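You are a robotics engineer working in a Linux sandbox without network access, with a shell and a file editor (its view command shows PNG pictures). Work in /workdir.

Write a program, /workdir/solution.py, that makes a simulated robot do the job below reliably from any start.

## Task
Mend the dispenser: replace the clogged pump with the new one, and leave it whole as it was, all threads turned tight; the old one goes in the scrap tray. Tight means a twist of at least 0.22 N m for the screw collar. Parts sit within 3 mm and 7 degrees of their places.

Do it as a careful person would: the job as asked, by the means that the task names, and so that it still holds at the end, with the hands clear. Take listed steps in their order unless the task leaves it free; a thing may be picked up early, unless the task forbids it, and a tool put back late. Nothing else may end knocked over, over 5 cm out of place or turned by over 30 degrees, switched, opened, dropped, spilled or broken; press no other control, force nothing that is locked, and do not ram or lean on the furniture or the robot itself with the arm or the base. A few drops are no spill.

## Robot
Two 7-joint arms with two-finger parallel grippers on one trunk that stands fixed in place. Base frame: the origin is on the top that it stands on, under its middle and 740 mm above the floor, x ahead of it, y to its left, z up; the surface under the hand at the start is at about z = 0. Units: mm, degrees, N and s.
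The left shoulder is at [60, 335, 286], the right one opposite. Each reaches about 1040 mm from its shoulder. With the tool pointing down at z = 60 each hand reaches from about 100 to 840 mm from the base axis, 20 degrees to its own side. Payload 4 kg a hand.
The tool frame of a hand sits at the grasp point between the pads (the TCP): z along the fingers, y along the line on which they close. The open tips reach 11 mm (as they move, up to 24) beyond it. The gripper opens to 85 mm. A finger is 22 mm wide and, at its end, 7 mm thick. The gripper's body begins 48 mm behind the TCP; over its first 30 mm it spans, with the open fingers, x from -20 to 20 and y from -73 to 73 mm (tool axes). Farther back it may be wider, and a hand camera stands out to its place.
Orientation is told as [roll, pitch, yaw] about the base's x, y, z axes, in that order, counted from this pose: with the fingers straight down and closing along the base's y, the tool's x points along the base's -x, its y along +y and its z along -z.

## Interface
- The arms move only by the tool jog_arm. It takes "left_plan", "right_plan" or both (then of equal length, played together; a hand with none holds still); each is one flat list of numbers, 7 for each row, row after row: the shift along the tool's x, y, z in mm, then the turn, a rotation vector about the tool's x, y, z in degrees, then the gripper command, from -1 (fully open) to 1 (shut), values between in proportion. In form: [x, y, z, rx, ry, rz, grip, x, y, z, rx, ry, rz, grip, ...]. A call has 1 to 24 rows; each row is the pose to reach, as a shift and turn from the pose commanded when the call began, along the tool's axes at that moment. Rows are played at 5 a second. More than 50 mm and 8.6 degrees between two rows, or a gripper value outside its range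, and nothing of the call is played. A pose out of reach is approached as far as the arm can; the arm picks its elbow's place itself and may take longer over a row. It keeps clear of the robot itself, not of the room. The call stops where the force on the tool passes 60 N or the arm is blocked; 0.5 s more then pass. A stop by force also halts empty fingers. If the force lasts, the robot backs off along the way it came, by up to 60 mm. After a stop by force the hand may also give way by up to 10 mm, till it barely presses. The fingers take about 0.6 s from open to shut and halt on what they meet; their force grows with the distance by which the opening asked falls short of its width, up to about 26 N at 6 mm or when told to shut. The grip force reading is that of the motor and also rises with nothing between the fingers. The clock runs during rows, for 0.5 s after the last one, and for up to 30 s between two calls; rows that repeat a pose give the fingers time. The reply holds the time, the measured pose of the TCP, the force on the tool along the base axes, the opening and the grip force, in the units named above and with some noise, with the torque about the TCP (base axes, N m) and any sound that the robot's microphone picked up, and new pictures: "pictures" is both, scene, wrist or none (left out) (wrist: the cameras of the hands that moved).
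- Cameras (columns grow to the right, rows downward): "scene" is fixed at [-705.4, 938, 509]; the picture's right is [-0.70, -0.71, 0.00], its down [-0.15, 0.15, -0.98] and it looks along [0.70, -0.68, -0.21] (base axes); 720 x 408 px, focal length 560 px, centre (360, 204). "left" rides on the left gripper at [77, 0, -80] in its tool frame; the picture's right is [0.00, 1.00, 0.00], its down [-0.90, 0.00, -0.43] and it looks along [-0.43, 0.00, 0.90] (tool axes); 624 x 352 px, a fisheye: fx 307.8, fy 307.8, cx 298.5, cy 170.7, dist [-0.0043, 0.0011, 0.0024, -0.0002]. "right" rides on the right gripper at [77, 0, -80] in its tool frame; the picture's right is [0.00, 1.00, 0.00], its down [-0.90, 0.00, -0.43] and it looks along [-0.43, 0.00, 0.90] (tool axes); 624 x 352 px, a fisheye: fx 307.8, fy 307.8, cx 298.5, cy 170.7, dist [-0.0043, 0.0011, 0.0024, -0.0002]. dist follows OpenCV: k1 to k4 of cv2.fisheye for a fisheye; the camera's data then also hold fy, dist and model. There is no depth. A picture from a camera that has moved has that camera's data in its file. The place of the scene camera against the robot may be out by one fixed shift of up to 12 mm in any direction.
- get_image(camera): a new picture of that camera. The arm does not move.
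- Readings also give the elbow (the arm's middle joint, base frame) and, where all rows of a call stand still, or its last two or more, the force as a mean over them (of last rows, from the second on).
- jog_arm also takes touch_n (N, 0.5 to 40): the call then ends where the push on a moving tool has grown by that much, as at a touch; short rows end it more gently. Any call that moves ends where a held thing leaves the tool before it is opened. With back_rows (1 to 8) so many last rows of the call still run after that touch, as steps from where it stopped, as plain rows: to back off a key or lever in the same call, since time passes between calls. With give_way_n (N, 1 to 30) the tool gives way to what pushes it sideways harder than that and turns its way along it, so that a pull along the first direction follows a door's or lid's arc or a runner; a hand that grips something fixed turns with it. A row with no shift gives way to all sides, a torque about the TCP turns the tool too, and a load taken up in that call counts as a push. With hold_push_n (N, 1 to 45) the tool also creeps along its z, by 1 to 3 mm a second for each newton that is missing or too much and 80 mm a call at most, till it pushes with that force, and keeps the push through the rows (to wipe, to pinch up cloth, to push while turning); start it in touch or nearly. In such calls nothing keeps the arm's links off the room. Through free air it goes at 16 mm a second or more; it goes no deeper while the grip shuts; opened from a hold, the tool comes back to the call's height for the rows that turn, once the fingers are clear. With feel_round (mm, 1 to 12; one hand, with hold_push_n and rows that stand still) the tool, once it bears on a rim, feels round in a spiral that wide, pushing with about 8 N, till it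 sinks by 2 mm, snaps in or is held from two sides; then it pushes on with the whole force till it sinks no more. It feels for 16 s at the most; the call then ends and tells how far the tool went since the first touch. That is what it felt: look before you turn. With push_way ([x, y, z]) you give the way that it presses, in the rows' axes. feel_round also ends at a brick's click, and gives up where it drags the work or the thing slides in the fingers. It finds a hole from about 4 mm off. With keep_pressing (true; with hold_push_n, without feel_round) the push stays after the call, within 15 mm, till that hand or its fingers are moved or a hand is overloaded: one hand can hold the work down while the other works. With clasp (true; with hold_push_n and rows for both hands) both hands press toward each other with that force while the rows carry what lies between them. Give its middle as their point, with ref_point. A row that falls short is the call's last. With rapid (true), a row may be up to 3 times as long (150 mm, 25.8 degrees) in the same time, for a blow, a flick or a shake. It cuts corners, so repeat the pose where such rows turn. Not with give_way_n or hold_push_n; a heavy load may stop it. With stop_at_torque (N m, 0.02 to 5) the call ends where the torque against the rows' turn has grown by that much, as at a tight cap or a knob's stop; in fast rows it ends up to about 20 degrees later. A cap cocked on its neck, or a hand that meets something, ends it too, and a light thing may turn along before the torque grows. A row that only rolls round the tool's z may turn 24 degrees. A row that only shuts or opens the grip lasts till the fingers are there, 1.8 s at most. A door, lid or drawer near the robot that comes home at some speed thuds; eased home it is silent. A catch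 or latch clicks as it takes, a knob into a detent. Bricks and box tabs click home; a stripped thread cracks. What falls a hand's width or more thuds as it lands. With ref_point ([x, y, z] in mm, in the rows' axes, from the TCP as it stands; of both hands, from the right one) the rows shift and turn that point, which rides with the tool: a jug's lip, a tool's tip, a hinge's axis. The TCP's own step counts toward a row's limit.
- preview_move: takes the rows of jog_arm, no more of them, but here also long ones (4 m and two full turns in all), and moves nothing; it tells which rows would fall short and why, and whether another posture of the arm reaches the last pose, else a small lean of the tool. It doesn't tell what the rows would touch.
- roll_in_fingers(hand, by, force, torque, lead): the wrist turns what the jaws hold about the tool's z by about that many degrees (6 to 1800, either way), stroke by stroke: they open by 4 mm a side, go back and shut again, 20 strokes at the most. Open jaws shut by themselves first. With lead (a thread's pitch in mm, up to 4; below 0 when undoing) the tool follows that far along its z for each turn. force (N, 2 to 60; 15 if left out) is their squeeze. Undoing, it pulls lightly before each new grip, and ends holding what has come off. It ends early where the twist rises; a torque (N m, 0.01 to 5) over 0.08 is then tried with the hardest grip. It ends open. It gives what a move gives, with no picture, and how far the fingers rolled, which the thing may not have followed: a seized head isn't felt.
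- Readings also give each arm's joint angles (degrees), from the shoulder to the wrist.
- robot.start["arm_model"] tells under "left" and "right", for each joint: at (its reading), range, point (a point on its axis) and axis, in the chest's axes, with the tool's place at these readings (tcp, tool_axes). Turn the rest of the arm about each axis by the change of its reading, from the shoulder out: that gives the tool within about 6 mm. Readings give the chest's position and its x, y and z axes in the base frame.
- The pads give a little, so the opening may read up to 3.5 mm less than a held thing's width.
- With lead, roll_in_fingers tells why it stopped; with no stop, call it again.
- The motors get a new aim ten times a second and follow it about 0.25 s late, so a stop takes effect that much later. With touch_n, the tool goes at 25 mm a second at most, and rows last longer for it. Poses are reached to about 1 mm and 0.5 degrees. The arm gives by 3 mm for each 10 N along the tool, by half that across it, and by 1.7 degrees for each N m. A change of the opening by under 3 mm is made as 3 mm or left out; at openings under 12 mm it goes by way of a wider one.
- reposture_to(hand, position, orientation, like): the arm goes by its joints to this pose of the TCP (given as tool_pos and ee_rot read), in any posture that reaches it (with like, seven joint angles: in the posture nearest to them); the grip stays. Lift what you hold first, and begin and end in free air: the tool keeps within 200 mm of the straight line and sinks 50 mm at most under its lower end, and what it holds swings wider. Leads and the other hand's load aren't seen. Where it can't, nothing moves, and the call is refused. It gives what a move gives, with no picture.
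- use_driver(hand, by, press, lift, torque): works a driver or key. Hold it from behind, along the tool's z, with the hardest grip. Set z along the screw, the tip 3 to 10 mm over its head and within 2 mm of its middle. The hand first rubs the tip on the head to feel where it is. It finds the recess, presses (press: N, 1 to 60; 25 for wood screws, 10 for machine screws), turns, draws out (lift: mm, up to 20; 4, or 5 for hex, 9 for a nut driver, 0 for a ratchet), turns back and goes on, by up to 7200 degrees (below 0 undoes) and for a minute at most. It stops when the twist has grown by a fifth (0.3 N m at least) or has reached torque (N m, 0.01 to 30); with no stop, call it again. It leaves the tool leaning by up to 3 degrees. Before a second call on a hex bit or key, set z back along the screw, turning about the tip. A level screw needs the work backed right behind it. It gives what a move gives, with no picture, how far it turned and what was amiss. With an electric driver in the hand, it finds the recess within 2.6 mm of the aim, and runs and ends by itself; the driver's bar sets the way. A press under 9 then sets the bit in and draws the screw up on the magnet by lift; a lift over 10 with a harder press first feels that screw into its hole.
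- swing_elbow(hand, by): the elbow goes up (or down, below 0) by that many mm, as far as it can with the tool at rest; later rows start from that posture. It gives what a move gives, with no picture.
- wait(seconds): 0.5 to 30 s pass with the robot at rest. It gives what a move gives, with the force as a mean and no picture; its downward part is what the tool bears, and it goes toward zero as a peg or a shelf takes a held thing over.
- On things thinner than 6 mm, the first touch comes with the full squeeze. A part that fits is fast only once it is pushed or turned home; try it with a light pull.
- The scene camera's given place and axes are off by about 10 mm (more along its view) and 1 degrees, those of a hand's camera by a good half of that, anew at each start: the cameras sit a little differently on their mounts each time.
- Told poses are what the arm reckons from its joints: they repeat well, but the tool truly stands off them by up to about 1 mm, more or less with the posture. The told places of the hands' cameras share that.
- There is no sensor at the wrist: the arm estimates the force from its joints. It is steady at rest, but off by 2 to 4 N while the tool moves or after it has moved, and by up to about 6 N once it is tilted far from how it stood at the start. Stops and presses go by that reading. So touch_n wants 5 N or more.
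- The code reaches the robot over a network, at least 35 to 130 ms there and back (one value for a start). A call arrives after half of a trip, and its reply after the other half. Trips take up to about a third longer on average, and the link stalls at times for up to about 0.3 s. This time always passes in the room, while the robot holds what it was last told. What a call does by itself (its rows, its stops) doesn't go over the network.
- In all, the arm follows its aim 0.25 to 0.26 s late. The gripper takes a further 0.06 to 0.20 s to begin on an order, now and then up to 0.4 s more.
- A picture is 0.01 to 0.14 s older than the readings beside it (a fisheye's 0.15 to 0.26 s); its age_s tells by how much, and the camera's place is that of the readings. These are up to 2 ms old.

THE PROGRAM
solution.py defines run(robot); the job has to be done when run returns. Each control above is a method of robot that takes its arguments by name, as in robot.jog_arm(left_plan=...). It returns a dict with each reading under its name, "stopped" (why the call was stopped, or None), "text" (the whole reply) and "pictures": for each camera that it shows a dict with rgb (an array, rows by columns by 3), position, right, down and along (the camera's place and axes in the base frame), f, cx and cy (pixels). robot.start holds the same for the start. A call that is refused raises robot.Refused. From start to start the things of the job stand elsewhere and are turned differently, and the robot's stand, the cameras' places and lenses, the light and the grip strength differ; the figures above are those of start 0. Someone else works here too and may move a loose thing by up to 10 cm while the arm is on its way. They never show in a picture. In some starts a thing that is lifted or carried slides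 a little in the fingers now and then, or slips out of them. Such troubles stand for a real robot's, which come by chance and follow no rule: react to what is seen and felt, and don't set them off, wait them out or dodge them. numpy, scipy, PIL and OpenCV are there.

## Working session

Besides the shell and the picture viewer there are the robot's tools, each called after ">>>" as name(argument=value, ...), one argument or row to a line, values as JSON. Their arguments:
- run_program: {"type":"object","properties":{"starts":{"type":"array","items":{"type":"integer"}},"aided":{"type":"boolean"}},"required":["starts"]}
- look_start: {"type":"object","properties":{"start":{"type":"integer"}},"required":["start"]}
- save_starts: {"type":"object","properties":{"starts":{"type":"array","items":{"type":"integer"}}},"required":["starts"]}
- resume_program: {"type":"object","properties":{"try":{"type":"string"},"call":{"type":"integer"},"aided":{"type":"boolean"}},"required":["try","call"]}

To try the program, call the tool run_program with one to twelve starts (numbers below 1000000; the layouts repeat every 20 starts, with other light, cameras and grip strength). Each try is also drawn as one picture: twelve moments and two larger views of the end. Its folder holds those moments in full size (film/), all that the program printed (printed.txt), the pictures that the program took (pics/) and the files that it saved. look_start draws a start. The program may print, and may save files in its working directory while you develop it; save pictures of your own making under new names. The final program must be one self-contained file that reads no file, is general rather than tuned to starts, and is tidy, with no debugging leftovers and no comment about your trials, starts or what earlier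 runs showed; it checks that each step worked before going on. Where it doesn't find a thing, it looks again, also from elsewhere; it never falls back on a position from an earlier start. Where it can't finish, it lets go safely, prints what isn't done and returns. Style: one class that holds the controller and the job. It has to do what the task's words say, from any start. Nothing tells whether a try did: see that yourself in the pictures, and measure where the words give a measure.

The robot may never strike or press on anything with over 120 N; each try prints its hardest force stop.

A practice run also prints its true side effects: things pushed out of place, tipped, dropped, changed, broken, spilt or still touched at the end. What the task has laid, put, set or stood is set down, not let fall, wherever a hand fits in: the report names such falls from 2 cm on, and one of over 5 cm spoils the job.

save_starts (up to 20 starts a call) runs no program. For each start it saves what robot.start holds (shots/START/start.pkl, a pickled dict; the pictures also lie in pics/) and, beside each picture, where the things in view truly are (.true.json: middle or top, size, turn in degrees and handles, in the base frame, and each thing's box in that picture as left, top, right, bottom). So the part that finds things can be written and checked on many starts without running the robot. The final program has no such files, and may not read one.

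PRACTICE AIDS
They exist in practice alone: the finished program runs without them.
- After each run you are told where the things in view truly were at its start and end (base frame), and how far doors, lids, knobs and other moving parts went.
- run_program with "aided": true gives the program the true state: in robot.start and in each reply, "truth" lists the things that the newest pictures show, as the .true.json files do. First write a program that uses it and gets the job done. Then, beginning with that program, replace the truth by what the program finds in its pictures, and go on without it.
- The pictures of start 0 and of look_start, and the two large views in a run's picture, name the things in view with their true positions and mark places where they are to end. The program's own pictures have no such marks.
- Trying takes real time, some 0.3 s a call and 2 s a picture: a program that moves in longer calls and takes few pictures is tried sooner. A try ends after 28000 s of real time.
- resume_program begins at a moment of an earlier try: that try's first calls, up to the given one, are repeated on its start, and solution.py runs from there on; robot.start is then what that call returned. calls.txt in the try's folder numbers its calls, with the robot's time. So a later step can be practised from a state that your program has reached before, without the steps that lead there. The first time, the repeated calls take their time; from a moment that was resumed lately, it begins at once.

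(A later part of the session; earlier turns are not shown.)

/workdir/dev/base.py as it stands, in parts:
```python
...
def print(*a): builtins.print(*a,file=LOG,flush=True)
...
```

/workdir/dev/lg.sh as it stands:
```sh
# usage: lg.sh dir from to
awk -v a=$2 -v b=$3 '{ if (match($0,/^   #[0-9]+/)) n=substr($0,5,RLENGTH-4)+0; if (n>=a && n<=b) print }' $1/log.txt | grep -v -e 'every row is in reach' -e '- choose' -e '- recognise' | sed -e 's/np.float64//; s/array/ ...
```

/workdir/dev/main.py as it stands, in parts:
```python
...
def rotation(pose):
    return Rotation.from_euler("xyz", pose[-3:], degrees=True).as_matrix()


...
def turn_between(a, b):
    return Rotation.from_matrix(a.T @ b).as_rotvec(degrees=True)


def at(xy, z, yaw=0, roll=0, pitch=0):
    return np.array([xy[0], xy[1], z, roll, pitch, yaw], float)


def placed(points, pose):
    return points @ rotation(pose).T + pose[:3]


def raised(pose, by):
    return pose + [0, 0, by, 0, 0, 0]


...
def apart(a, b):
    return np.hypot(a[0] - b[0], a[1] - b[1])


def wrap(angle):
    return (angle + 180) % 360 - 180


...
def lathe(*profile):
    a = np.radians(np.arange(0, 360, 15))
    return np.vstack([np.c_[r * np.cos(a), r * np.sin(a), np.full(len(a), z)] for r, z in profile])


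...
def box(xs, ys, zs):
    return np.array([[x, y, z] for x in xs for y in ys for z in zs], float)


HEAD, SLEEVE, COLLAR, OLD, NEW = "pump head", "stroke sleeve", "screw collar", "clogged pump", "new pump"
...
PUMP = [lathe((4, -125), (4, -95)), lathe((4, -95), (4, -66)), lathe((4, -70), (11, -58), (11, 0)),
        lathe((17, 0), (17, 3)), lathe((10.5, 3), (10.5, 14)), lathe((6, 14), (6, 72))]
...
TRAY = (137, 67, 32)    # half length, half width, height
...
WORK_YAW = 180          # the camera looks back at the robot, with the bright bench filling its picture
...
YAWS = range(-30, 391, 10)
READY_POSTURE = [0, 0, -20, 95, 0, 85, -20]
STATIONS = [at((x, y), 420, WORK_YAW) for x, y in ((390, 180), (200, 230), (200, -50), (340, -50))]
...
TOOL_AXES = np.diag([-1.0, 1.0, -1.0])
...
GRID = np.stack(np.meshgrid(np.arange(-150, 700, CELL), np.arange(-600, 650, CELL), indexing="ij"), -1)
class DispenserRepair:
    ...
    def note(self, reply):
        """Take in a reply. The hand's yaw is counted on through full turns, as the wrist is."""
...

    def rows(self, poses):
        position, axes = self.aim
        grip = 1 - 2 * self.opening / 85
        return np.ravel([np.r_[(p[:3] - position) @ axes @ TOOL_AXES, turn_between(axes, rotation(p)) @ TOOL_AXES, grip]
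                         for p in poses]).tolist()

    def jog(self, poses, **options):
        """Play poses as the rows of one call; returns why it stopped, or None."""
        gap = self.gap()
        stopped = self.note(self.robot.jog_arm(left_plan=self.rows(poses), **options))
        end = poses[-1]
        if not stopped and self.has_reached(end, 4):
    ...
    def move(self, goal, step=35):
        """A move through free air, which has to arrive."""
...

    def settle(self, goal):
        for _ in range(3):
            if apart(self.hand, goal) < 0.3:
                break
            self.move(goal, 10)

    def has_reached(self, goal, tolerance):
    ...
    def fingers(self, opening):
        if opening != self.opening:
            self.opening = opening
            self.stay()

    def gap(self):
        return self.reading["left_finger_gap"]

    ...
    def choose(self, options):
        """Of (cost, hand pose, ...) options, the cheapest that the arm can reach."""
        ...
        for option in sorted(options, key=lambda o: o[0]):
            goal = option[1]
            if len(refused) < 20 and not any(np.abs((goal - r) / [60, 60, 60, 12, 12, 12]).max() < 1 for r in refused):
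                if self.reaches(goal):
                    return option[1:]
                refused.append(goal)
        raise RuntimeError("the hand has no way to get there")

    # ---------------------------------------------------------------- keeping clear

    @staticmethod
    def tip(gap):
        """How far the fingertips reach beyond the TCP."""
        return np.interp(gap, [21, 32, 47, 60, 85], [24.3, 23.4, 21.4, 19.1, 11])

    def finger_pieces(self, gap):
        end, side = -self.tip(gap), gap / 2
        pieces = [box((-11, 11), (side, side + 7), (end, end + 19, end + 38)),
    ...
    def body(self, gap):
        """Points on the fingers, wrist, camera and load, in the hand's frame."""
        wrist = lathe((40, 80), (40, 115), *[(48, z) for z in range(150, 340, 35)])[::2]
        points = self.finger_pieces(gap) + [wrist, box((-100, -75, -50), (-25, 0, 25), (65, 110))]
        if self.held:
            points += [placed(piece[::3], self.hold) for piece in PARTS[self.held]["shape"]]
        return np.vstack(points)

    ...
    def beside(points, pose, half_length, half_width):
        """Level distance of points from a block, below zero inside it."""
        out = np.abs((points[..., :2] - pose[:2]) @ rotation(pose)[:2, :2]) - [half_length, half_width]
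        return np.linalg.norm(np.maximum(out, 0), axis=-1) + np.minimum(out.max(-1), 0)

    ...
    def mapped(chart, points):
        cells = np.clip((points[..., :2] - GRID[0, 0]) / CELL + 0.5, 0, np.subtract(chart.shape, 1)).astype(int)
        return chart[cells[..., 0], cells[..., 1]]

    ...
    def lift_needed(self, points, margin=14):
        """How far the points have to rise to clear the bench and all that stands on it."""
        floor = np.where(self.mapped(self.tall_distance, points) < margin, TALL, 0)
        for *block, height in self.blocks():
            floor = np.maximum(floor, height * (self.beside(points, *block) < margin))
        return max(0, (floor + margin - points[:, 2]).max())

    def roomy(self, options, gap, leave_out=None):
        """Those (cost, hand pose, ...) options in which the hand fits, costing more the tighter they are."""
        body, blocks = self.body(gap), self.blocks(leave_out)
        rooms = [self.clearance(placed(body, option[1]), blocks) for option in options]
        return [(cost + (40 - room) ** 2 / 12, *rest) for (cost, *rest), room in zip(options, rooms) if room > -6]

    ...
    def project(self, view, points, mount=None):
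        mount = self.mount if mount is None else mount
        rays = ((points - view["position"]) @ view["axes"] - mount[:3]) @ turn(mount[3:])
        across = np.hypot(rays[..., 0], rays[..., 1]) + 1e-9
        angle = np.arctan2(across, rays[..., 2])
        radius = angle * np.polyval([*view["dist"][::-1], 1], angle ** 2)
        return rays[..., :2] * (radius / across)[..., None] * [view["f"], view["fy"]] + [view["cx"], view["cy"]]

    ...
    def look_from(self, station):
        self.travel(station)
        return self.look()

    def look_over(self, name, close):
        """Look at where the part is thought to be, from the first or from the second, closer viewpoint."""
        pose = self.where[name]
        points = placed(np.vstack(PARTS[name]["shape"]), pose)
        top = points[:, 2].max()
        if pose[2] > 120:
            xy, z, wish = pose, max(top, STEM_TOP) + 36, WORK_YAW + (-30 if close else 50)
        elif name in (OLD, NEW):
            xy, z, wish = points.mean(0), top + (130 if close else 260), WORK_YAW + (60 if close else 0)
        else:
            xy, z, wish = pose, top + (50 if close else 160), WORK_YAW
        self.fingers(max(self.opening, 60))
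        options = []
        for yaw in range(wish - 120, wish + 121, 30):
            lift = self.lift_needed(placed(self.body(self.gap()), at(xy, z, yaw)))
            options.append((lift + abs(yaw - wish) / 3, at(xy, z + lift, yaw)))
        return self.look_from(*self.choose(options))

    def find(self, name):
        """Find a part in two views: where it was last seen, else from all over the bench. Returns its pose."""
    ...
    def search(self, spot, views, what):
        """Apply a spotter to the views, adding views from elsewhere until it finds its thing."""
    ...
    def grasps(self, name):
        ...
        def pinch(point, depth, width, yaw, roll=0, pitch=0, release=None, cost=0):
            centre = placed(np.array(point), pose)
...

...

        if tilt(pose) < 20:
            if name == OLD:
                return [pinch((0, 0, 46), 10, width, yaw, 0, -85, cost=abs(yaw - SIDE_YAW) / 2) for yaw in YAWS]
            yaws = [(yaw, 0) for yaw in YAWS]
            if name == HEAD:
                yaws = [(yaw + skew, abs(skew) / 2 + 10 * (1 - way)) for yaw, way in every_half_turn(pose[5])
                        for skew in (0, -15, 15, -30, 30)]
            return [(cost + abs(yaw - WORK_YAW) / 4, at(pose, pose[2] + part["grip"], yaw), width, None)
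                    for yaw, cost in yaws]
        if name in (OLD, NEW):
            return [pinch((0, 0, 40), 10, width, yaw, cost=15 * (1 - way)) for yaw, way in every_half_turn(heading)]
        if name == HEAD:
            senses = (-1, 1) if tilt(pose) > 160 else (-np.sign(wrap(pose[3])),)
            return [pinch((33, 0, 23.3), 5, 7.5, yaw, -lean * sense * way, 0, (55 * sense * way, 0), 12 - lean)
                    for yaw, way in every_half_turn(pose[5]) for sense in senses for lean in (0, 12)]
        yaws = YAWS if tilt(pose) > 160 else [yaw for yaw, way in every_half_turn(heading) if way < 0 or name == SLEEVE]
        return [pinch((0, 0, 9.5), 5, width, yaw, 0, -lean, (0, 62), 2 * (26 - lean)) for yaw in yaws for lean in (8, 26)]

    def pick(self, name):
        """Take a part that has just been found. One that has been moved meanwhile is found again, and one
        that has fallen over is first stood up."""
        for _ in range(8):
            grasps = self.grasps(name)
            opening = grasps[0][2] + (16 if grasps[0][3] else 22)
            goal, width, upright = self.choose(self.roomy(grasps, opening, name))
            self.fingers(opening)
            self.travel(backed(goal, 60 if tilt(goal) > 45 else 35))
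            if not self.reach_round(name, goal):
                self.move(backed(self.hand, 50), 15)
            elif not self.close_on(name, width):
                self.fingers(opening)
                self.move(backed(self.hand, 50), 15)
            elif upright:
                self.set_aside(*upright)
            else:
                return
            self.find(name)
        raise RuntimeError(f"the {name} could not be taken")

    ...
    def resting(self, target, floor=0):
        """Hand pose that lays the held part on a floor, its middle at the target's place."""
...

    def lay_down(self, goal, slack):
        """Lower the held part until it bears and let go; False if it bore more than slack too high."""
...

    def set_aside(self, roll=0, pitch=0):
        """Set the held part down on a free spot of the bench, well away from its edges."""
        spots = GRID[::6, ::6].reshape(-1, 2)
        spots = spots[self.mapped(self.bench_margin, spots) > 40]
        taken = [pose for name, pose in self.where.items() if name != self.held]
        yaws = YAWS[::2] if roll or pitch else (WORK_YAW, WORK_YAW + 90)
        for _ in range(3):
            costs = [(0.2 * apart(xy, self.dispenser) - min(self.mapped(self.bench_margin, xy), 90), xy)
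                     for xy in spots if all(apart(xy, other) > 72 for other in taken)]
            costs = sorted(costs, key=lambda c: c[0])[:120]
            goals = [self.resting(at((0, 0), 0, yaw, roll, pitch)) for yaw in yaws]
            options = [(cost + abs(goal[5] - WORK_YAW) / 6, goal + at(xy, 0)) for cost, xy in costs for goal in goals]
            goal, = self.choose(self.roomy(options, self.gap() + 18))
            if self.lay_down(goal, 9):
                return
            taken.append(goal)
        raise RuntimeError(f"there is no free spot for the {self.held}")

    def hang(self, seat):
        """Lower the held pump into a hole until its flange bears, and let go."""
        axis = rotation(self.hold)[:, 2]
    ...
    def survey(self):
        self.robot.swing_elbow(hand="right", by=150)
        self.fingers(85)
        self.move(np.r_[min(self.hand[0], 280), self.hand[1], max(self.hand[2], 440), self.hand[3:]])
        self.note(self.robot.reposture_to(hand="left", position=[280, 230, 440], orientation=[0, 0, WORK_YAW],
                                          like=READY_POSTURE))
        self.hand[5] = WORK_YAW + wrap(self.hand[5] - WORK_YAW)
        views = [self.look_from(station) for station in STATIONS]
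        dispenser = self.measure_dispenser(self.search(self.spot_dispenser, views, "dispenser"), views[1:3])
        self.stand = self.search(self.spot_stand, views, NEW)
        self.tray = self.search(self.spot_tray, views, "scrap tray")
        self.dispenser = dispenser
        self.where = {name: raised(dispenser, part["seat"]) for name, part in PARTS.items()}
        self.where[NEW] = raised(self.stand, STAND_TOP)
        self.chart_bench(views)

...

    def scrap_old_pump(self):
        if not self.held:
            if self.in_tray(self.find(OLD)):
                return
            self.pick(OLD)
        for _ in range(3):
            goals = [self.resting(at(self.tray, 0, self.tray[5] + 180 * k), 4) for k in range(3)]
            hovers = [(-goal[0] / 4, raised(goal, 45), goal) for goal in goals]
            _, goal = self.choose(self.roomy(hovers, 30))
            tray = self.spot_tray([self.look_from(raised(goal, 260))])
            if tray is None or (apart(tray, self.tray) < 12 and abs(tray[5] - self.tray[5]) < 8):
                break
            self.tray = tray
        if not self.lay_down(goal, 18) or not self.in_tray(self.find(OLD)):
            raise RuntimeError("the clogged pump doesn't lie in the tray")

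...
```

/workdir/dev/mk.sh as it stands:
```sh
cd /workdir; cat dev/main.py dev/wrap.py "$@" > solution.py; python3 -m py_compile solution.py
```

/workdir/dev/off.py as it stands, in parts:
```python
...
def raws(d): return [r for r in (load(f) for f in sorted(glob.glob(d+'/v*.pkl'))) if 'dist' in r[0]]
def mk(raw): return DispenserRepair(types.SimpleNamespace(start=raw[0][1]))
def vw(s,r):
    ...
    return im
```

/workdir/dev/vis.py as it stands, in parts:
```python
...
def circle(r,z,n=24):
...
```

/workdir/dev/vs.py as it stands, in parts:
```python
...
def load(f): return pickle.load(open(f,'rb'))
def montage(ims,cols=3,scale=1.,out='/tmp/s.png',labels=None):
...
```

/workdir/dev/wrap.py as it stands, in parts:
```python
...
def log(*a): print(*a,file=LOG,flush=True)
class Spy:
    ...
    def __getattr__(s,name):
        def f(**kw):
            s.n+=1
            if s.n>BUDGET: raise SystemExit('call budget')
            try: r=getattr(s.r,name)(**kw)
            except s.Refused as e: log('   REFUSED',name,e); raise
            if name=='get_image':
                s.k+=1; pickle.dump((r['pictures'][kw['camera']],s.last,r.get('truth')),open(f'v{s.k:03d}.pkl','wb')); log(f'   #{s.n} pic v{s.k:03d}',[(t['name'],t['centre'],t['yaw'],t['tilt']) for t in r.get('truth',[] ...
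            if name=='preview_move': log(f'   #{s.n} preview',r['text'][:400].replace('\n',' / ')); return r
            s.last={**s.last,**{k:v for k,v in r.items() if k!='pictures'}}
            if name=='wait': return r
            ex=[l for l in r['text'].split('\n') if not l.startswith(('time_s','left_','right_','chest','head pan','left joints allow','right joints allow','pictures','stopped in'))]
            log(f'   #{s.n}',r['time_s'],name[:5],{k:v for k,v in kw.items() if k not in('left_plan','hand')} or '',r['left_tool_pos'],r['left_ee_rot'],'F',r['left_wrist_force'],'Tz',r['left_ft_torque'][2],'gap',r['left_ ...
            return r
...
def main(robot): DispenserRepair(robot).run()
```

View /workdir/runs/015_start8/film.png

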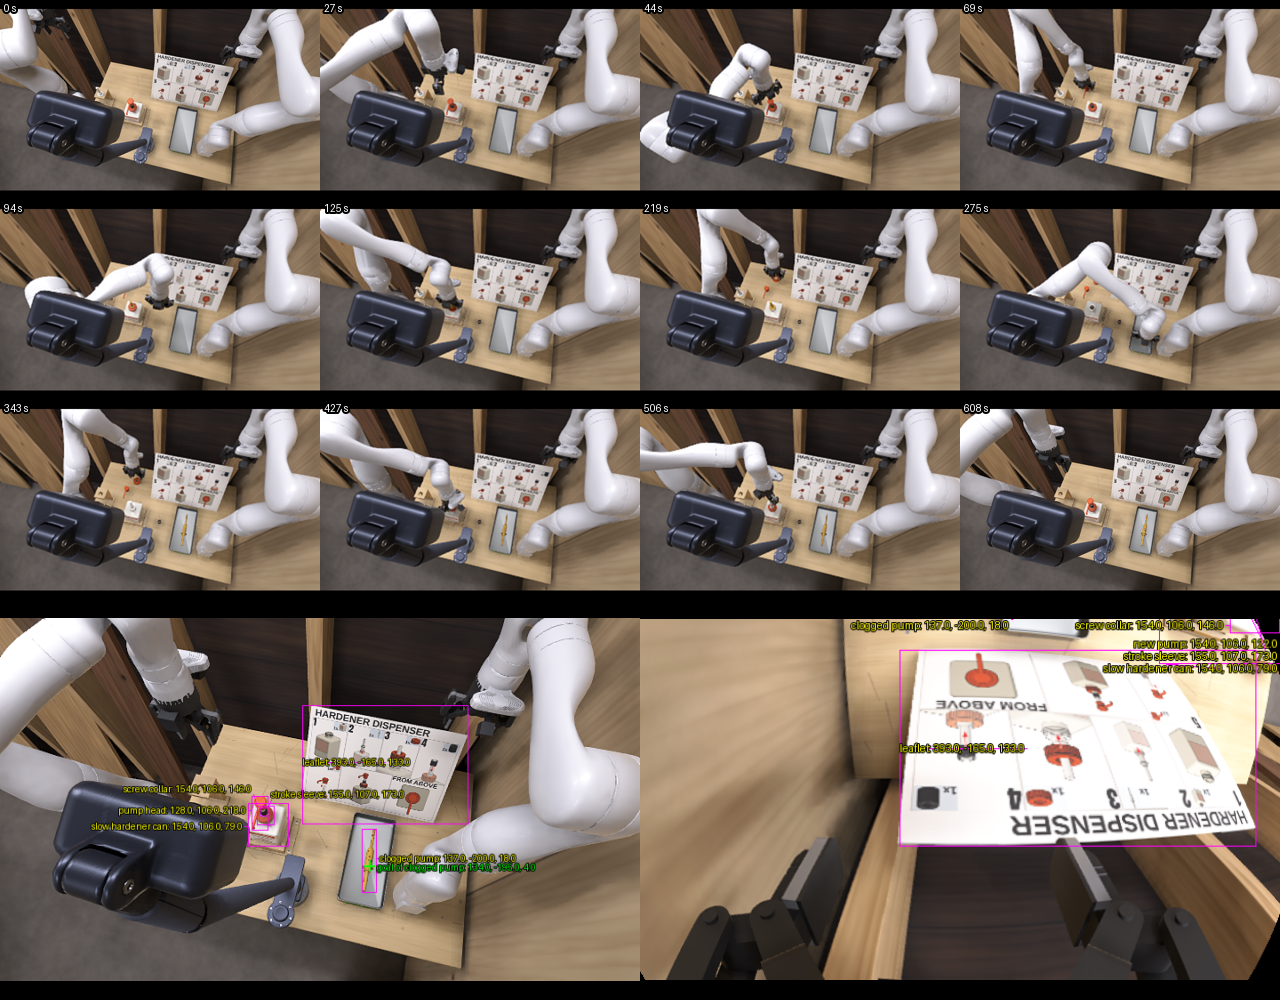

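```bash
cd /workdir && python3 - <<'E'
import pickle
for k in range(20):
    d=pickle.load(open(f'shots/{k}/start.pkl','rb'))
    print(k,d['right_tool_pos'],d['right_ee_rot'],[int(q) for q in d['right_joint angles']],d['right_elbow'],'L',d['left_tool_pos'],d['left_elbow'])
for k in (0,3,8,9):
    d=pickle.load(open(f'runs/015_start{k}/v002.pkl','rb'))[1]
    print(k,d['right_tool_pos'],[int(q) for q in d['right_joint angles']],d['right_elbow'])
d=pickle.load(open(f'shots/0/start.pkl','rb'))
print(d['arm_model'])
E
sh dev/lg.sh runs/015_start8 119 152 | grep -o "^ #[0-9]*\|q \[.*\]" | paste -s -d' '
```

```text
0 [373.2, -335.3, 390.0] [0.0, 0.0, 0.0] [-123, -41, -59, 90, -37, 109, -123] [205.8, -89.2, 598.0] L [368.9, 399.0, 447.3] [65.0, 336.0, 707.0]
1 [373.4, -335.3, 390.0] [0.0, 0.0, 0.0] [78, -6, 73, 92, 6, 89, 174] [61.1, -371.9, 705.0] L [390.2, 522.6, 389.3] [126.2, 352.1, 701.1]
2 [373.2, -335.8, 394.7] [0.0, 0.0, 0.0] [-106, -10, -87, 89, -10, 91, -161] [73.1, -244.8, 697.9] L [354.8, 539.0, 395.0] [102.8, 350.0, 703.8]
3 [374.0, -334.8, 390.1] [0.1, -0.1, -0.1] [90, 10, 108, 92, -10, 90, -162] [72.0, -245.0, 698.1] L [248.7, 282.8, 485.8] [24.1, 471.1, 681.0]
4 [373.7, -335.2, 391.3] [0.0, 0.0, 0.0] [78, -6, 72, 92, 6, 89, 174] [60.9, -372.0, 704.9] L [378.9, 587.2, 392.1] [153.1, 368.1, 694.0]
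5 [373.9, -335.2, 390.8] [0.0, 0.0, 0.0] [-106, -12, -85, 89, -12, 91, -159] [76.9, -231.0, 695.0] L [317.9, 441.2, 455.3] [35.1, 317.9, 706.1]
6 [373.1, -334.9, 390.4] [-0.1, 0.0, 0.0] [75, -5, 70, 92, 5, 88, 175] [60.0, -367.1, 705.2] L [281.5, 363.8, 480.9] [16.0, 227.0, 692.1]
7 [373.7, -335.0, 390.2] [0.0, 0.0, 0.1] [-122, -41, -59, 90, -37, 109, -123] [206.0, -89.0, 598.8] L [342.7, 421.9, 457.1] [47.9, 330.9, 705.9]
8 [373.6, -335.2, 390.0] [0.0, 0.1, 0.0] [89, -12, 76, 93, 11, 90, 166] [69.0, -412.8, 697.9] L [307.1, 448.4, 451.8] [32.0, 307.0, 705.2]
9 [373.7, -335.3, 390.4] [0.0, 0.0, 0.0] [-106, -12, -85, 89, -12, 91, -159] [77.0, -231.0, 695.0] L [334.3, 428.3, 469.1] [44.1, 331.0, 705.9]
10 [373.5, -335.3, 390.2] [0.0, 0.0, 0.0] [-106, -11, -86, 89, -11, 90, -160] [75.2, -238.1, 696.0] L [310.3, 446.1, 481.4] [33.0, 324.0, 705.9]
11 [372.6, -335.5, 390.7] [0.1, 0.1, -0.1] [78, -6, 72, 92, 6, 89, 174] [60.9, -374.9, 704.0] L [287.8, 358.5, 475.1] [6.0, 251.9, 695.9]
12 [373.3, -335.1, 390.2] [0.0, 0.0, 0.0] [80, -7, 74, 92, 7, 89, 173] [61.9, -379.0, 703.9] L [294.8, 354.1, 472.0] [18.0, 232.0, 692.9]
13 [373.8, -335.2, 390.6] [0.0, -0.1, 0.0] [-107, -16, -81, 89, -16, 92, -154] [87.0, -205.0, 686.9] L [415.0, 482.2, 418.3] [140.9, 331.0, 698.9]
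14 [373.5, -335.3, 390.2] [0.0, 0.0, 0.0] [77, -6, 72, 92, 5, 89, 174] [61.0, -371.1, 705.0] L [296.8, 350.4, 477.1] [25.1, 224.0, 691.9]
15 [373.9, -335.1, 390.4] [0.0, -0.1, 0.1] [-106, -14, -83, 89, -14, 91, -157] [80.8, -221.2, 692.1] L [351.1, 415.5, 464.1] [54.1, 333.9, 706.9]
16 [373.6, -335.3, 390.4] [0.0, -0.1, 0.0] [-106, -13, -84, 89, -13, 91, -158] [78.0, -227.0, 694.2] L [331.3, 431.3, 446.6] [39.0, 325.0, 706.0]
17 [373.3, -335.2, 390.5] [-0.1, -0.1, 0.0] [75, -5, 70, 92, 5, 88, 175] [59.9, -367.0, 705.0] L [246.3, 284.4, 473.6] [-7.0, 444.0, 685.1]
18 [374.0, -335.5, 390.1] [0.0, 0.0, 0.0] [-106, -15, -82, 89, -15, 92, -156] [84.0, -214.0, 690.0] L [319.6, 492.6, 391.2] [50.9, 330.9, 707.1]
19 [373.5, -335.5, 390.2] [0.0, 0.0, -0.1] [-106, -13, -85, 89, -13, 91, -159] [78.0, -228.8, 694.0] L [395.7, 486.2, 405.5] [119.9, 335.9, 702.0]
0 [373.2, -335.4, 390.0] [-108, -6, -96, 89, -6, 89, -168] [64.0, -277.0, 703.0]
3 [373.8, -334.7, 390.2] [101, 6, 112, 92, -5, 89, -168] [64.0, -279.0, 704.2]
8 [373.6, -335.2, 390.0] [79, -6, 73, 93, 6, 89, 174] [61.9, -373.9, 704.0]
9 [373.7, -335.3, 390.4] [-106, -8, -91, 89, -8, 90, -164] [68.9, -258.9, 700.8]
{'left': {'at': [-4.84, 0.59, 8.21, 80.22, -0.14, 99.17, -167.04], 'range': [[-175.0, 175.0], [-126.0, 126.0], [-175.0, 175.0], [2.0, 145.0], [-175.0, 175.0], [-117.0, 117.0], [-175.0, 175.0]], 'point': [[60.0, 330.0, -128.3], [59.5, 335.4, 0.0], [61.2, 341.9, 210.4], [64.8, 335.9, 420.8], [266.7, 376.1, 454.0], [368.6, 399.5, 471.0], [368.7, 399.2, 303.5]], 'axis': [[0.0, 0.0, -1.0], [-0.0843, 0.9964, 0.0], [0.0103, 0.0009, 0.9999], [-0.2258, 0.9742, 0.0015], [0.9617, 0.2226, 0.1597], [-0.2254, 0.9743, -0.0009], [0.0005, -0.0008, -1.0]], 'slides': [False, False, False, False, False, False, False], 'tcp': [368.8, 399.0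, 161.5], 'tool_axes': [[-1.0, -0.0012, -0.0005], [-0.0012, 1.0, -0.0008], [0.0005, -0.0008, -1.0]]}, 'right': {'at': [-123.0, -41.27, -59.54, 90.04, -37.09, 109.52, -123.17], 'range': [[-175.0, 175.0], [-126.0, 126.0], [-175.0, 175.0], [2.0, 145.0], [-175.0, 175.0], [-117.0, 117.0], [-175.0, 175.0]], 'point': [[60.0, -330.0, -128.3], [55.5, -327.1, 0.0], [125.7, -207.2, 158.1], [206.3, -89.1, 312.6], [318.6, -251.9, 378.6], [373.3, -335.5, 414.0], [373.4, -335.3, 246.5]], 'axis': [[0.0, 0.0, 1.0], [0.8387, -0.5446, 0.0], [-0.3592, -0.5533, -0.7516], [0.778, 0.2673, -0.5686], [-0.5152, 0.7894, -0.3339], [0.8375, 0.5465, -0.0003], [0.0004, -0.0001, 1.0]], 'slides': [False, False, False, False, False, False, False], 'tcp': [373.3, -335.3, 104.5], 'tool_axes': [[-1.0, 0.0008, 0.0004], [0.0008, 1.0, 0.0001], [-0.0004, 0.0001, -1.0]]}}
 #119 q [41,-5,-22,120,-2,64,-32]  #120 q [32,-1,-17,117,0,64,-60]  #121 q [11,51,-11,96,-28,109,-23]  #122 q [11,58,-10,95,-26,104,-19]  #123 q [13,56,-12,106,-29,95,-17]  #124 q [13,56,-12,106,-29,95,-17]  #125  #126  #128 q [12,38,-14,105,-34,110,-27]  #129 q [29,-9,-27,108,-4,80,-66]  #130 q [70,35,-40,58,22,92,-104]  #131 q [69,36,-39,64,22,86,-105]  #133  #134 q [70,49,-33,86,31,54,-113]  #135 q [71,51,-32,86,32,51,-113]  #136 q [71,52,-31,87,32,50,-114]  #137 q [71,52,-31,87,32,50,-114]  #138 q [70,47,-33,85,29,56,-111]  #139 q [70,47,-33,85,29,56,-111]  #141 q [69,36,-39,64,22,86,-104]  #142 q [62,37,-38,63,21,86,-95]  #144  #146 q [68,34,-24,63,13,84,-150]  #147 q [67,40,-23,79,16,64,-153]  #149  #151 q [68,34,-23,66,13,81,-150]  #152 q [29,-24,10,128,4,74,-70]
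```

```bash
cd /workdir && cat > dev/t10.py <<'E'
exec(open('dev/off.py').read())
d='runs/015_start9';raw=raws(d);s=mk(raw);st=pickle.load(open(sorted(glob.glob(d+'/state*.pkl'))[-1],'rb'));vars(s).update(st)
ims=[]
for i in (0,11,12,6):
    v=vw(s,raw[i]);im=v['rgb'].copy()
    for P,c in ((lathe((38,0),(38,12)),(0,255,0)),(box((-20,20),(-20,20),(12,100,200,280)),(255,255,0))):
        for u in s.project(v,P): cv2.circle(im,(int(u[0]),int(u[1])),1,c,-1)
    ims.append(im)
ims.append(pickle.load(open('shots/9/start.pkl','rb'))['pictures']['scene']['rgb'][:352,:624])
ims.append(np.dstack([s.tall_distance<0,np.clip(s.bench_margin/150,0,.7)+.3*(s.bench_margin>0),0*s.bench_margin])[::-1,::-1])
montage(ims,3,1)
E
python3 dev/t10.py
```

```text
(no output)
```

View /tmp/s.png

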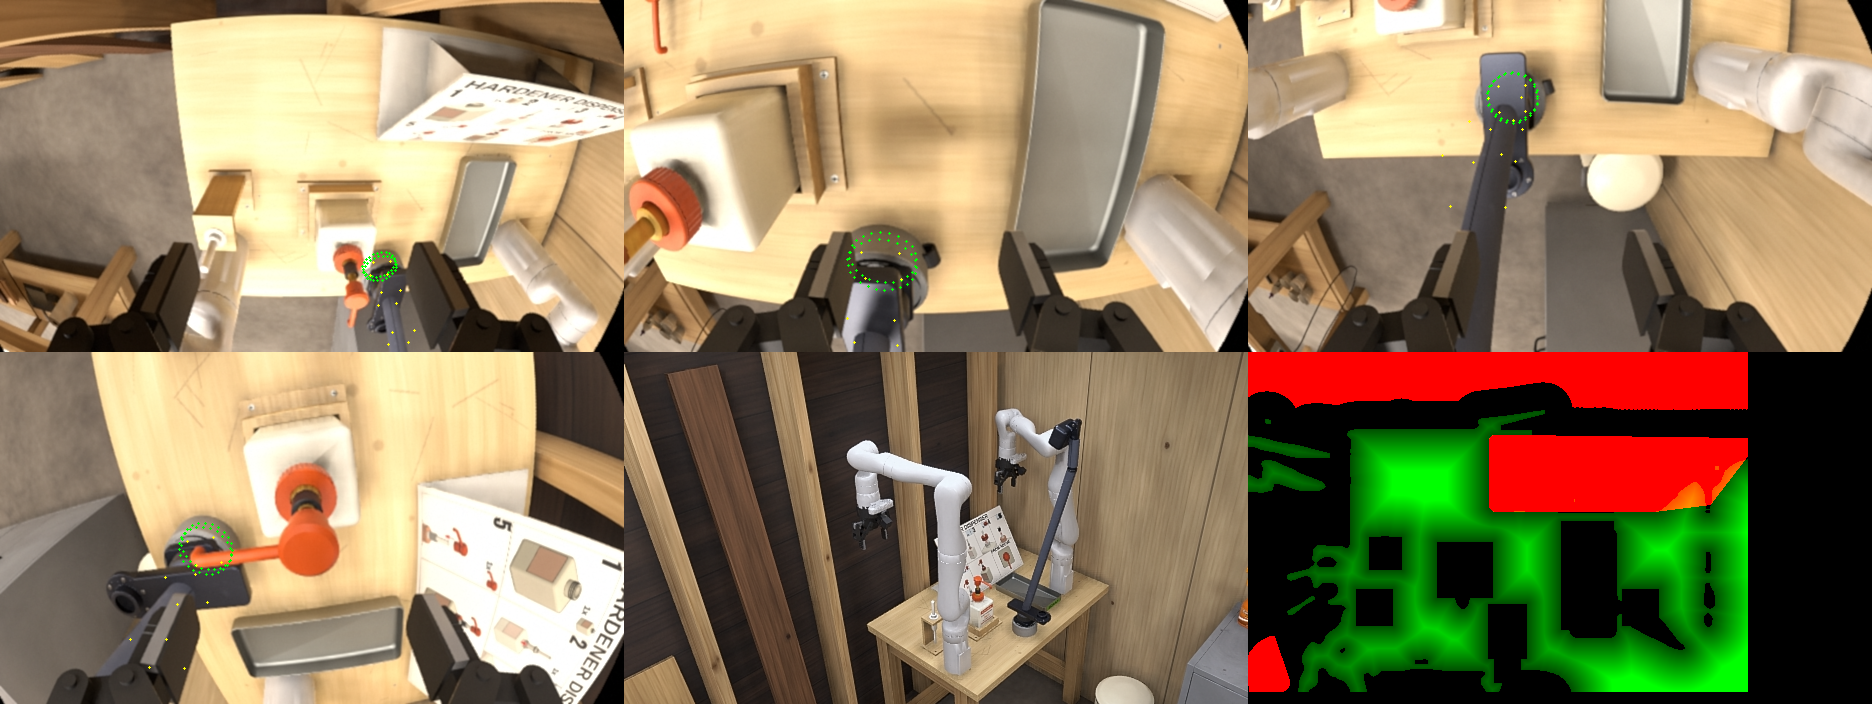

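```bash
cd /workdir && cat > dev/ed.py <<'E'
s=open('/workdir/dev/main.py').read()
def rep(a,b):
    global s
    assert s.count(a)==1,(s.count(a),a)
    s=s.replace(a,b)
def meth(name,new):
    global s
    import re
    a=s.index(f'    def {name}(');m=re.search(r'\n\n(    def |    @|    # ---|\ndef )',s[a:])
    s=s[:a]+new.strip('\n')+s[a+m.start():]
def save(): open('/workdir/dev/main.py','w').write(s)
E
python3 - <<'E'
exec(open('dev/ed.py').read())
meth('rows','''
    def rows(self, poses):
        position, axes = self.aim
        rows, last = [], np.zeros(3)
        for pose in poses:
            short = turn_between(axes, rotation(pose))
            long = short * (1 - 360 / max(np.linalg.norm(short), 1e-6))
            last = min(short, long, key=lambda vector: np.linalg.norm(vector - last))
            rows += [*(pose[:3] - position) @ axes @ TOOL_AXES, *last @ TOOL_AXES, 1 - 2 * self.opening / 85]
        return [float(number) for number in rows]
''')
meth('settle','''
    def settle(self, goal):
        for _ in range(2):
            if apart(self.hand, goal) > 0.5:
                self.move(goal, 10)
''')
rep('''        for yaw in range(wish - 120, wish + 121, 30):
            lift = self.lift_needed(placed(self.body(self.gap()), at(xy, z, yaw)))
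            options.append((lift + abs(yaw - wish) / 3, at(xy, z + lift, yaw)))
''','''        for yaw in range(wish - 120, wish + 121, 30):
            for back in (0, z - top):
                viewpoint = at(placed(np.array([-back, 0, 0]), at(xy, z, yaw)), z, yaw)
                lift = self.lift_needed(placed(self.body(self.gap()), viewpoint))
                options.append((lift + abs(yaw - wish) / 3 + 45 * (back > 0), raised(viewpoint, lift)))
''')
rep('''        self.robot.swing_elbow(hand="right", by=150)
        self.fingers(85)
''','''        self.take_stance()
''')
rep('''        self.move(np.r_[min(self.hand[0], 280), self.hand[1], max(self.hand[2], 440), self.hand[3:]])
        self.note(self.robot.reposture_to(hand="left", position=[280, 230, 440], orientation=[0, 0, WORK_YAW],
                                          like=READY_POSTURE))
        self.hand[5] = WORK_YAW + wrap(self.hand[5] - WORK_YAW)
''','')
rep('''    # ---------------------------------------------------------------- keeping clear
''','''    def take_stance(self):
        """Raise the idle right elbow out of the way, and give the left arm a posture with room in all joints."""
        wrist = self.reading["right_joint angles"][6]
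        if abs(wrist) > 110:
            # The elbow can only rise while the wrist is off the end of its range.
            self.robot.jog_arm(right_plan=[float(n) for k in range(1, 4) for n in (0, 0, 0, 0, 0, -8 * k * np.sign(wrist), -1)])
        self.note(self.robot.swing_elbow(hand="right", by=150))
        self.fingers(85)
        self.move(np.r_[min(self.hand[0], READY[0]), self.hand[1], max(self.hand[2], READY[2]), self.hand[3:]])
        self.note(self.robot.reposture_to(hand="left", position=READY[:3], orientation=READY[3:], like=READY_POSTURE))
        self.hand[5] = WORK_YAW + wrap(self.hand[5] - WORK_YAW)

    # ---------------------------------------------------------------- keeping clear
''')
rep("READY_POSTURE = [","READY = [280, 230, 440, 0, 0, WORK_YAW]\nREADY_POSTURE = [")
meth('set_aside','''
    def set_aside(self, roll=0, pitch=0):
        """Set the held part down near the middle of the widest free patch of the bench."""
        spots = GRID[::6, ::6].reshape(-1, 2)
        spots = spots[self.mapped(self.bench_margin, spots) > 45]
        far = np.linalg.norm(spots - self.dispenser[:2], axis=1)
        middle = spots[np.argmax(self.mapped(self.bench_margin, spots) - 0.1 * far)]
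        costs = np.abs(np.linalg.norm(spots - middle, axis=1) - 45) + 0.1 * far
        yaws = YAWS[::2] if roll or pitch else (WORK_YAW, WORK_YAW + 90)
        goals = [self.resting(at((0, 0), 0, yaw, roll, pitch)) for yaw in yaws]
        taken = [pose for name, pose in self.where.items() if name != self.held]
        for _ in range(3):
            free = [k for k in np.argsort(costs) if all(apart(spots[k], other) > 75 for other in taken)][:100]
            options = [(costs[k] + abs(goal[5] - WORK_YAW) / 6, goal + at(spots[k], 0)) for k in free for goal in goals]
            goal, = self.choose(self.roomy(options, self.gap() + 18))
            if self.lay_down(goal, 9):
                return
            taken.append(goal)
        raise RuntimeError(f"there is no free spot for the {self.held}")
''')
meth('in_tray','''
    def scrapped(self):
        pose = self.find(OLD)
        if pose[2] > TRAY[2]:
            return False
        views = [self.look_from(min(STATIONS, key=lambda station: apart(station, self.tray)))]
        self.tray = self.search(self.spot_tray, views, "scrap tray")
        return self.beside(placed(np.vstack(PUMP), pose), self.tray, *TRAY[:2]).max() < 5
''')
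meth('scrap_old_pump','''
    def scrap_old_pump(self):
        if not self.held:
            if self.scrapped():
                return
            self.pick(OLD)
        goals = [self.resting(at(self.tray, 0, self.tray[5] + 180 * k), 4) for k in range(3)]
        _, goal = self.choose(self.roomy([(goal[5] / 20 - goal[0] / 4, raised(goal, 45), goal) for goal in goals], 30))
        if not self.lay_down(goal, 18) or not self.scrapped():
            raise RuntimeError("the clogged pump doesn't lie in the tray")
''')
rep('''            return [(cost + abs(yaw - WORK_YAW) / 4, at(pose, pose[2] + part["grip"], yaw), width, None)
                    for yaw, cost in yaws]
''','''            grasps = [(cost + abs(yaw - WORK_YAW) / 4, at(pose, pose[2] + part["grip"], yaw), width, None)
                      for yaw, cost in yaws]
            if pose[2] < 120:
                # Out of a corner it is fetched by a leaning hand.
                grasps += [pinch((0, 0, part["grip"] - 15), 7, width, yaw, 0, lean, (0, lean), cost + 80)
                           for yaw, cost in yaws for lean in (-25, 25, 50)]
            return grasps
''')
save()
E
python3 - <<'E'
s=open('/workdir/dev/wrap.py').read()
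s=s.replace("""            ex=[l for l in""","""            if 'right_plan' in kw or kw.get('hand')=='right': log(f'   #{s.n} right',r['right_ee_rot'],r['right_joint angles'],r['right_elbow']); return r
            ex=[l for l in""")
open('/workdir/dev/wrap.py','w').write(s)
E
sh dev/mk.sh
```

```text
(no output)
```

>>> run_program(
  starts=[0,3,9,12,13,19],
  aided=true,
)

```text
start 0: the program ran to its end; ended at 274 s after 151 calls; force stops 0; side effects: none; picture: runs/016_start0/film.png
truly, at the start (base frame, mm): new pump middle [194.0, 305.0, 116.0], turned -90.0 degrees; stroke sleeve middle [154.0, 105.0, 173.0], turned -90.0 degrees; pump head middle [127.0, 105.0, 218.0], turned -90.0 degrees; screw collar middle [154.0, 105.0, 146.0], turned -90.0 degrees; clogged pump middle [154.0, 105.0, 123.0], turned -90.0 degrees; scrap tray top [134.0, -195.0, 4.0], turned -90.0 degrees; leaflet middle [382.0, -186.0, 133.0], turned -90.0 degrees
truly, at the end (base frame, mm): new pump middle [194.0, 305.0, 116.0], turned -90.0 degrees; stroke sleeve middle [360.0, 241.0, 10.0], turned 0.0 degrees; pump head middle [336.0, 150.0, 16.0], turned -90.0 degrees; screw collar middle [435.0, 196.0, 10.0], turned -11.0 degrees; clogged pump middle [391.0, 314.0, 14.0], turned -92.0 degrees; scrap tray top [134.0, -195.0, 4.0], turned -90.0 degrees; leaflet middle [382.0, -186.0, 133.0], turned -90.0 degrees; slow hardener can middle [154.0, 105.0, 79.0], turned -90.0 degrees
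Trying again: the hand has no way to get there.
Trying again: the hand has no way to get there.
Trying again: the hand has no way to get there.
Trying again: the hand has no way to get there.
Stopped: the hand has no way to get there. Not done: lay the clogged pump in the scrap tray; put in the new pump; screw the collar tight; put the stroke sleeve back; put the pump head back.

start 3: the program ran to its end; ended at 295 s after 151 calls; force stops 0; side effects: none; picture: runs/016_start3/film.png
truly, at the start (base frame, mm): new pump middle [194.0, 305.0, 116.0], turned -90.0 degrees; stroke sleeve middle [154.0, 105.0, 173.0], turned -90.0 degrees; pump head middle [127.0, 105.0, 218.0], turned -90.0 degrees; screw collar middle [154.0, 105.0, 146.0], turned -90.0 degrees; clogged pump middle [154.0, 105.0, 123.0], turned -90.0 degrees; scrap tray top [134.0, -195.0, 4.0], turned -90.0 degrees; leaflet middle [385.0, -182.0, 133.0], turned -89.0 degrees
truly, at the end (base frame, mm): new pump middle [194.0, 305.0, 116.0], turned -90.0 degrees; stroke sleeve middle [361.0, 240.0, 10.0], turned 0.0 degrees; pump head middle [334.0, 150.0, 16.0], turned -89.0 degrees; screw collar middle [434.0, 195.0, 10.0], turned -1.0 degrees; clogged pump middle [391.0, 315.0, 14.0], turned -91.0 degrees; scrap tray top [134.0, -195.0, 4.0], turned -90.0 degrees; leaflet middle [385.0, -182.0, 133.0], turned -89.0 degrees; slow hardener can middle [154.0, 105.0, 79.0], turned -90.0 degrees
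Trying again: the hand has no way to get there.
Trying again: the hand has no way to get there.
Trying again: the hand has no way to get there.
Trying again: the hand has no way to get there.
Stopped: the hand has no way to get there. Not done: lay the clogged pump in the scrap tray; put in the new pump; screw the collar tight; put the stroke sleeve back; put the pump head back.

start 9: the program ran to its end; ended at 146 s after 146 calls; force stops 2, the hardest at 68 N; side effects: none; picture: runs/016_start9/film.png
truly, at the start (base frame, mm): new pump middle [194.0, 305.0, 116.0], turned -90.0 degrees; stroke sleeve middle [154.0, 105.0, 173.0], turned -90.0 degrees; pump head middle [127.0, 105.0, 218.0], turned -90.0 degrees; screw collar middle [154.0, 105.0, 146.0], turned -90.0 degrees; clogged pump middle [154.0, 105.0, 123.0], turned -90.0 degrees; scrap tray top [134.0, -195.0, 4.0], turned -90.0 degrees; leaflet middle [393.0, -165.0, 133.0], turned -90.0 degrees
truly, at the end (base frame, mm): new pump middle [194.0, 305.0, 116.0], turned -90.0 degrees; stroke sleeve middle [356.0, -24.0, 13.0], turned 48.0 degrees; pump head middle [290.0, 212.0, 16.0], turned -96.0 degrees; screw collar middle [154.0, 105.0, 146.0], turned -90.0 degrees; clogged pump middle [154.0, 105.0, 123.0], turned -90.0 degrees; scrap tray top [134.0, -195.0, 4.0], turned -90.0 degrees; leaflet middle [393.0, -165.0, 133.0], turned -90.0 degrees; slow hardener can middle [154.0, 105.0, 79.0], turned -90.0 degrees
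Trying again: the stroke sleeve slipped out of the fingers.
Trying again: the hand has no way to get there.
Trying again: the hand did not reach [ 418. -139.  302.]: stopped in row 10 (left hand): the force on the tool passed its limit at 66 N (the readings are from after the stop); the commanded pose is now the measured one.
Trying again: the hand did not reach [456.  41. 305.]: out of reach.
Stopped: the hand did not reach [ 418. -139.  302.]: stopped in row 3 (left hand): the force on the tool passed its limit at 68 N (the readings are from after the stop); the commanded pose is now the measured one. Not done: take off the stroke sleeve; take off the screw collar; lay the clogged pump in the scrap tray; put in the new pump; screw the collar tight; put the stroke sleeve back; put the pump head back.
The hand could not withdraw: the hand did not reach [200. 230. 420.]: out of reach.

start 12: the program ran to its end; ended at 661 s after 368 calls; force stops 0; side effects: none; picture: runs/016_start12/film.png
truly, at the start (base frame, mm): new pump middle [194.0, 305.0, 116.0], turned -90.0 degrees; stroke sleeve middle [154.0, 105.0, 173.0], turned -90.0 degrees; pump head middle [127.0, 105.0, 218.0], turned -90.0 degrees; screw collar middle [154.0, 105.0, 146.0], turned -90.0 degrees; clogged pump middle [154.0, 105.0, 123.0], turned -90.0 degrees; scrap tray top [134.0, -195.0, 4.0], turned -90.0 degrees; leaflet middle [393.0, -165.0, 133.0], turned -90.0 degrees
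truly, at the end (base frame, mm): new pump middle [155.0, 106.0, 122.0], turned -137.0 degrees; stroke sleeve middle [154.0, 106.0, 173.0], turned -83.0 degrees; pump head middle [128.0, 106.0, 218.0], turned -90.0 degrees; screw collar middle [155.0, 106.0, 146.0], turned 74.0 degrees; clogged pump middle [144.0, -186.0, 18.0], turned 89.0 degrees; scrap tray top [134.0, -195.0, 4.0], turned -90.0 degrees; leaflet middle [393.0, -165.0, 133.0], turned -90.0 degrees; slow hardener can middle [155.0, 106.0, 79.0], turned -90.0 degrees
The dispenser is mended.

start 13: the program ran to its end; ended at 77 s after 138 calls; force stops 0; side effects: pump head is still touched; picture: runs/016_start13/film.png
truly, at the start (base frame, mm): new pump middle [194.0, 305.0, 116.0], turned -90.0 degrees; stroke sleeve middle [154.0, 105.0, 173.0], turned -90.0 degrees; pump head middle [127.0, 105.0, 218.0], turned -90.0 degrees; screw collar middle [154.0, 105.0, 146.0], turned -90.0 degrees; clogged pump middle [154.0, 105.0, 123.0], turned -90.0 degrees; scrap tray top [134.0, -195.0, 4.0], turned -90.0 degrees; leaflet middle [393.0, -165.0, 133.0], turned -90.0 degrees
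truly, at the end (base frame, mm): new pump middle [194.0, 305.0, 116.0], turned -90.0 degrees; stroke sleeve middle [154.0, 106.0, 173.0], turned -90.0 degrees; pump head middle [127.0, 106.0, 226.0], turned -92.0 degrees; screw collar middle [154.0, 105.0, 146.0], turned -90.0 degrees; clogged pump middle [154.0, 105.0, 123.0], turned -90.0 degrees; scrap tray top [134.0, -195.0, 4.0], turned -90.0 degrees; slow hardener can middle [154.0, 105.0, 79.0], turned -90.0 degrees; leaflet middle [393.0, -165.0, 133.0], turned -90.0 degrees; scrap tray middle [134.0, -195.0, 16.0], turned -90.0 degrees
Trying again: the hand has no way to get there.
Trying again: the hand has no way to get there.
Trying again: the hand has no way to get there.
Trying again: the hand has no way to get there.
Stopped: the hand has no way to get there. Not done: take off the pump head; take off the stroke sleeve; take off the screw collar; lay the clogged pump in the scrap tray; put in the new pump; screw the collar tight; put the stroke sleeve back; put the pump head back.
The hand could not withdraw: the hand has no way to get there.

start 19: the program ran to its end; ended at 277 s after 151 calls; force stops 0; side effects: none; picture: runs/016_start19/film.png
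truly, at the start (base frame, mm): new pump middle [194.0, 305.0, 116.0], turned -90.0 degrees; stroke sleeve middle [154.0, 105.0, 173.0], turned -90.0 degrees; pump head middle [127.0, 105.0, 218.0], turned -90.0 degrees; screw collar middle [154.0, 105.0, 146.0], turned -90.0 degrees; clogged pump middle [154.0, 105.0, 123.0], turned -90.0 degrees; scrap tray top [134.0, -195.0, 4.0], turned -90.0 degrees; leaflet middle [393.0, -165.0, 133.0], turned -90.0 degrees
truly, at the end (base frame, mm): new pump middle [194.0, 305.0, 116.0], turned -90.0 degrees; stroke sleeve middle [405.0, 195.0, 10.0], turned -90.0 degrees; pump head middle [288.0, 206.0, 16.0], turned -83.0 degrees; screw collar middle [361.0, 133.0, 10.0], turned 78.0 degrees; clogged pump middle [376.0, 283.0, 14.0], turned -91.0 degrees; scrap tray top [134.0, -195.0, 4.0], turned -90.0 degrees; leaflet middle [393.0, -165.0, 133.0], turned -90.0 degrees; slow hardener can middle [154.0, 105.0, 79.0], turned -90.0 degrees
Trying again: the hand has no way to get there.
Trying again: the hand has no way to get there.
Trying again: the hand has no way to get there.
Trying again: the hand has no way to get there.
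Stopped: the hand has no way to get there. Not done: lay the clogged pump in the scrap tray; put in the new pump; screw the collar tight; put the stroke sleeve back; put the pump head back.
```

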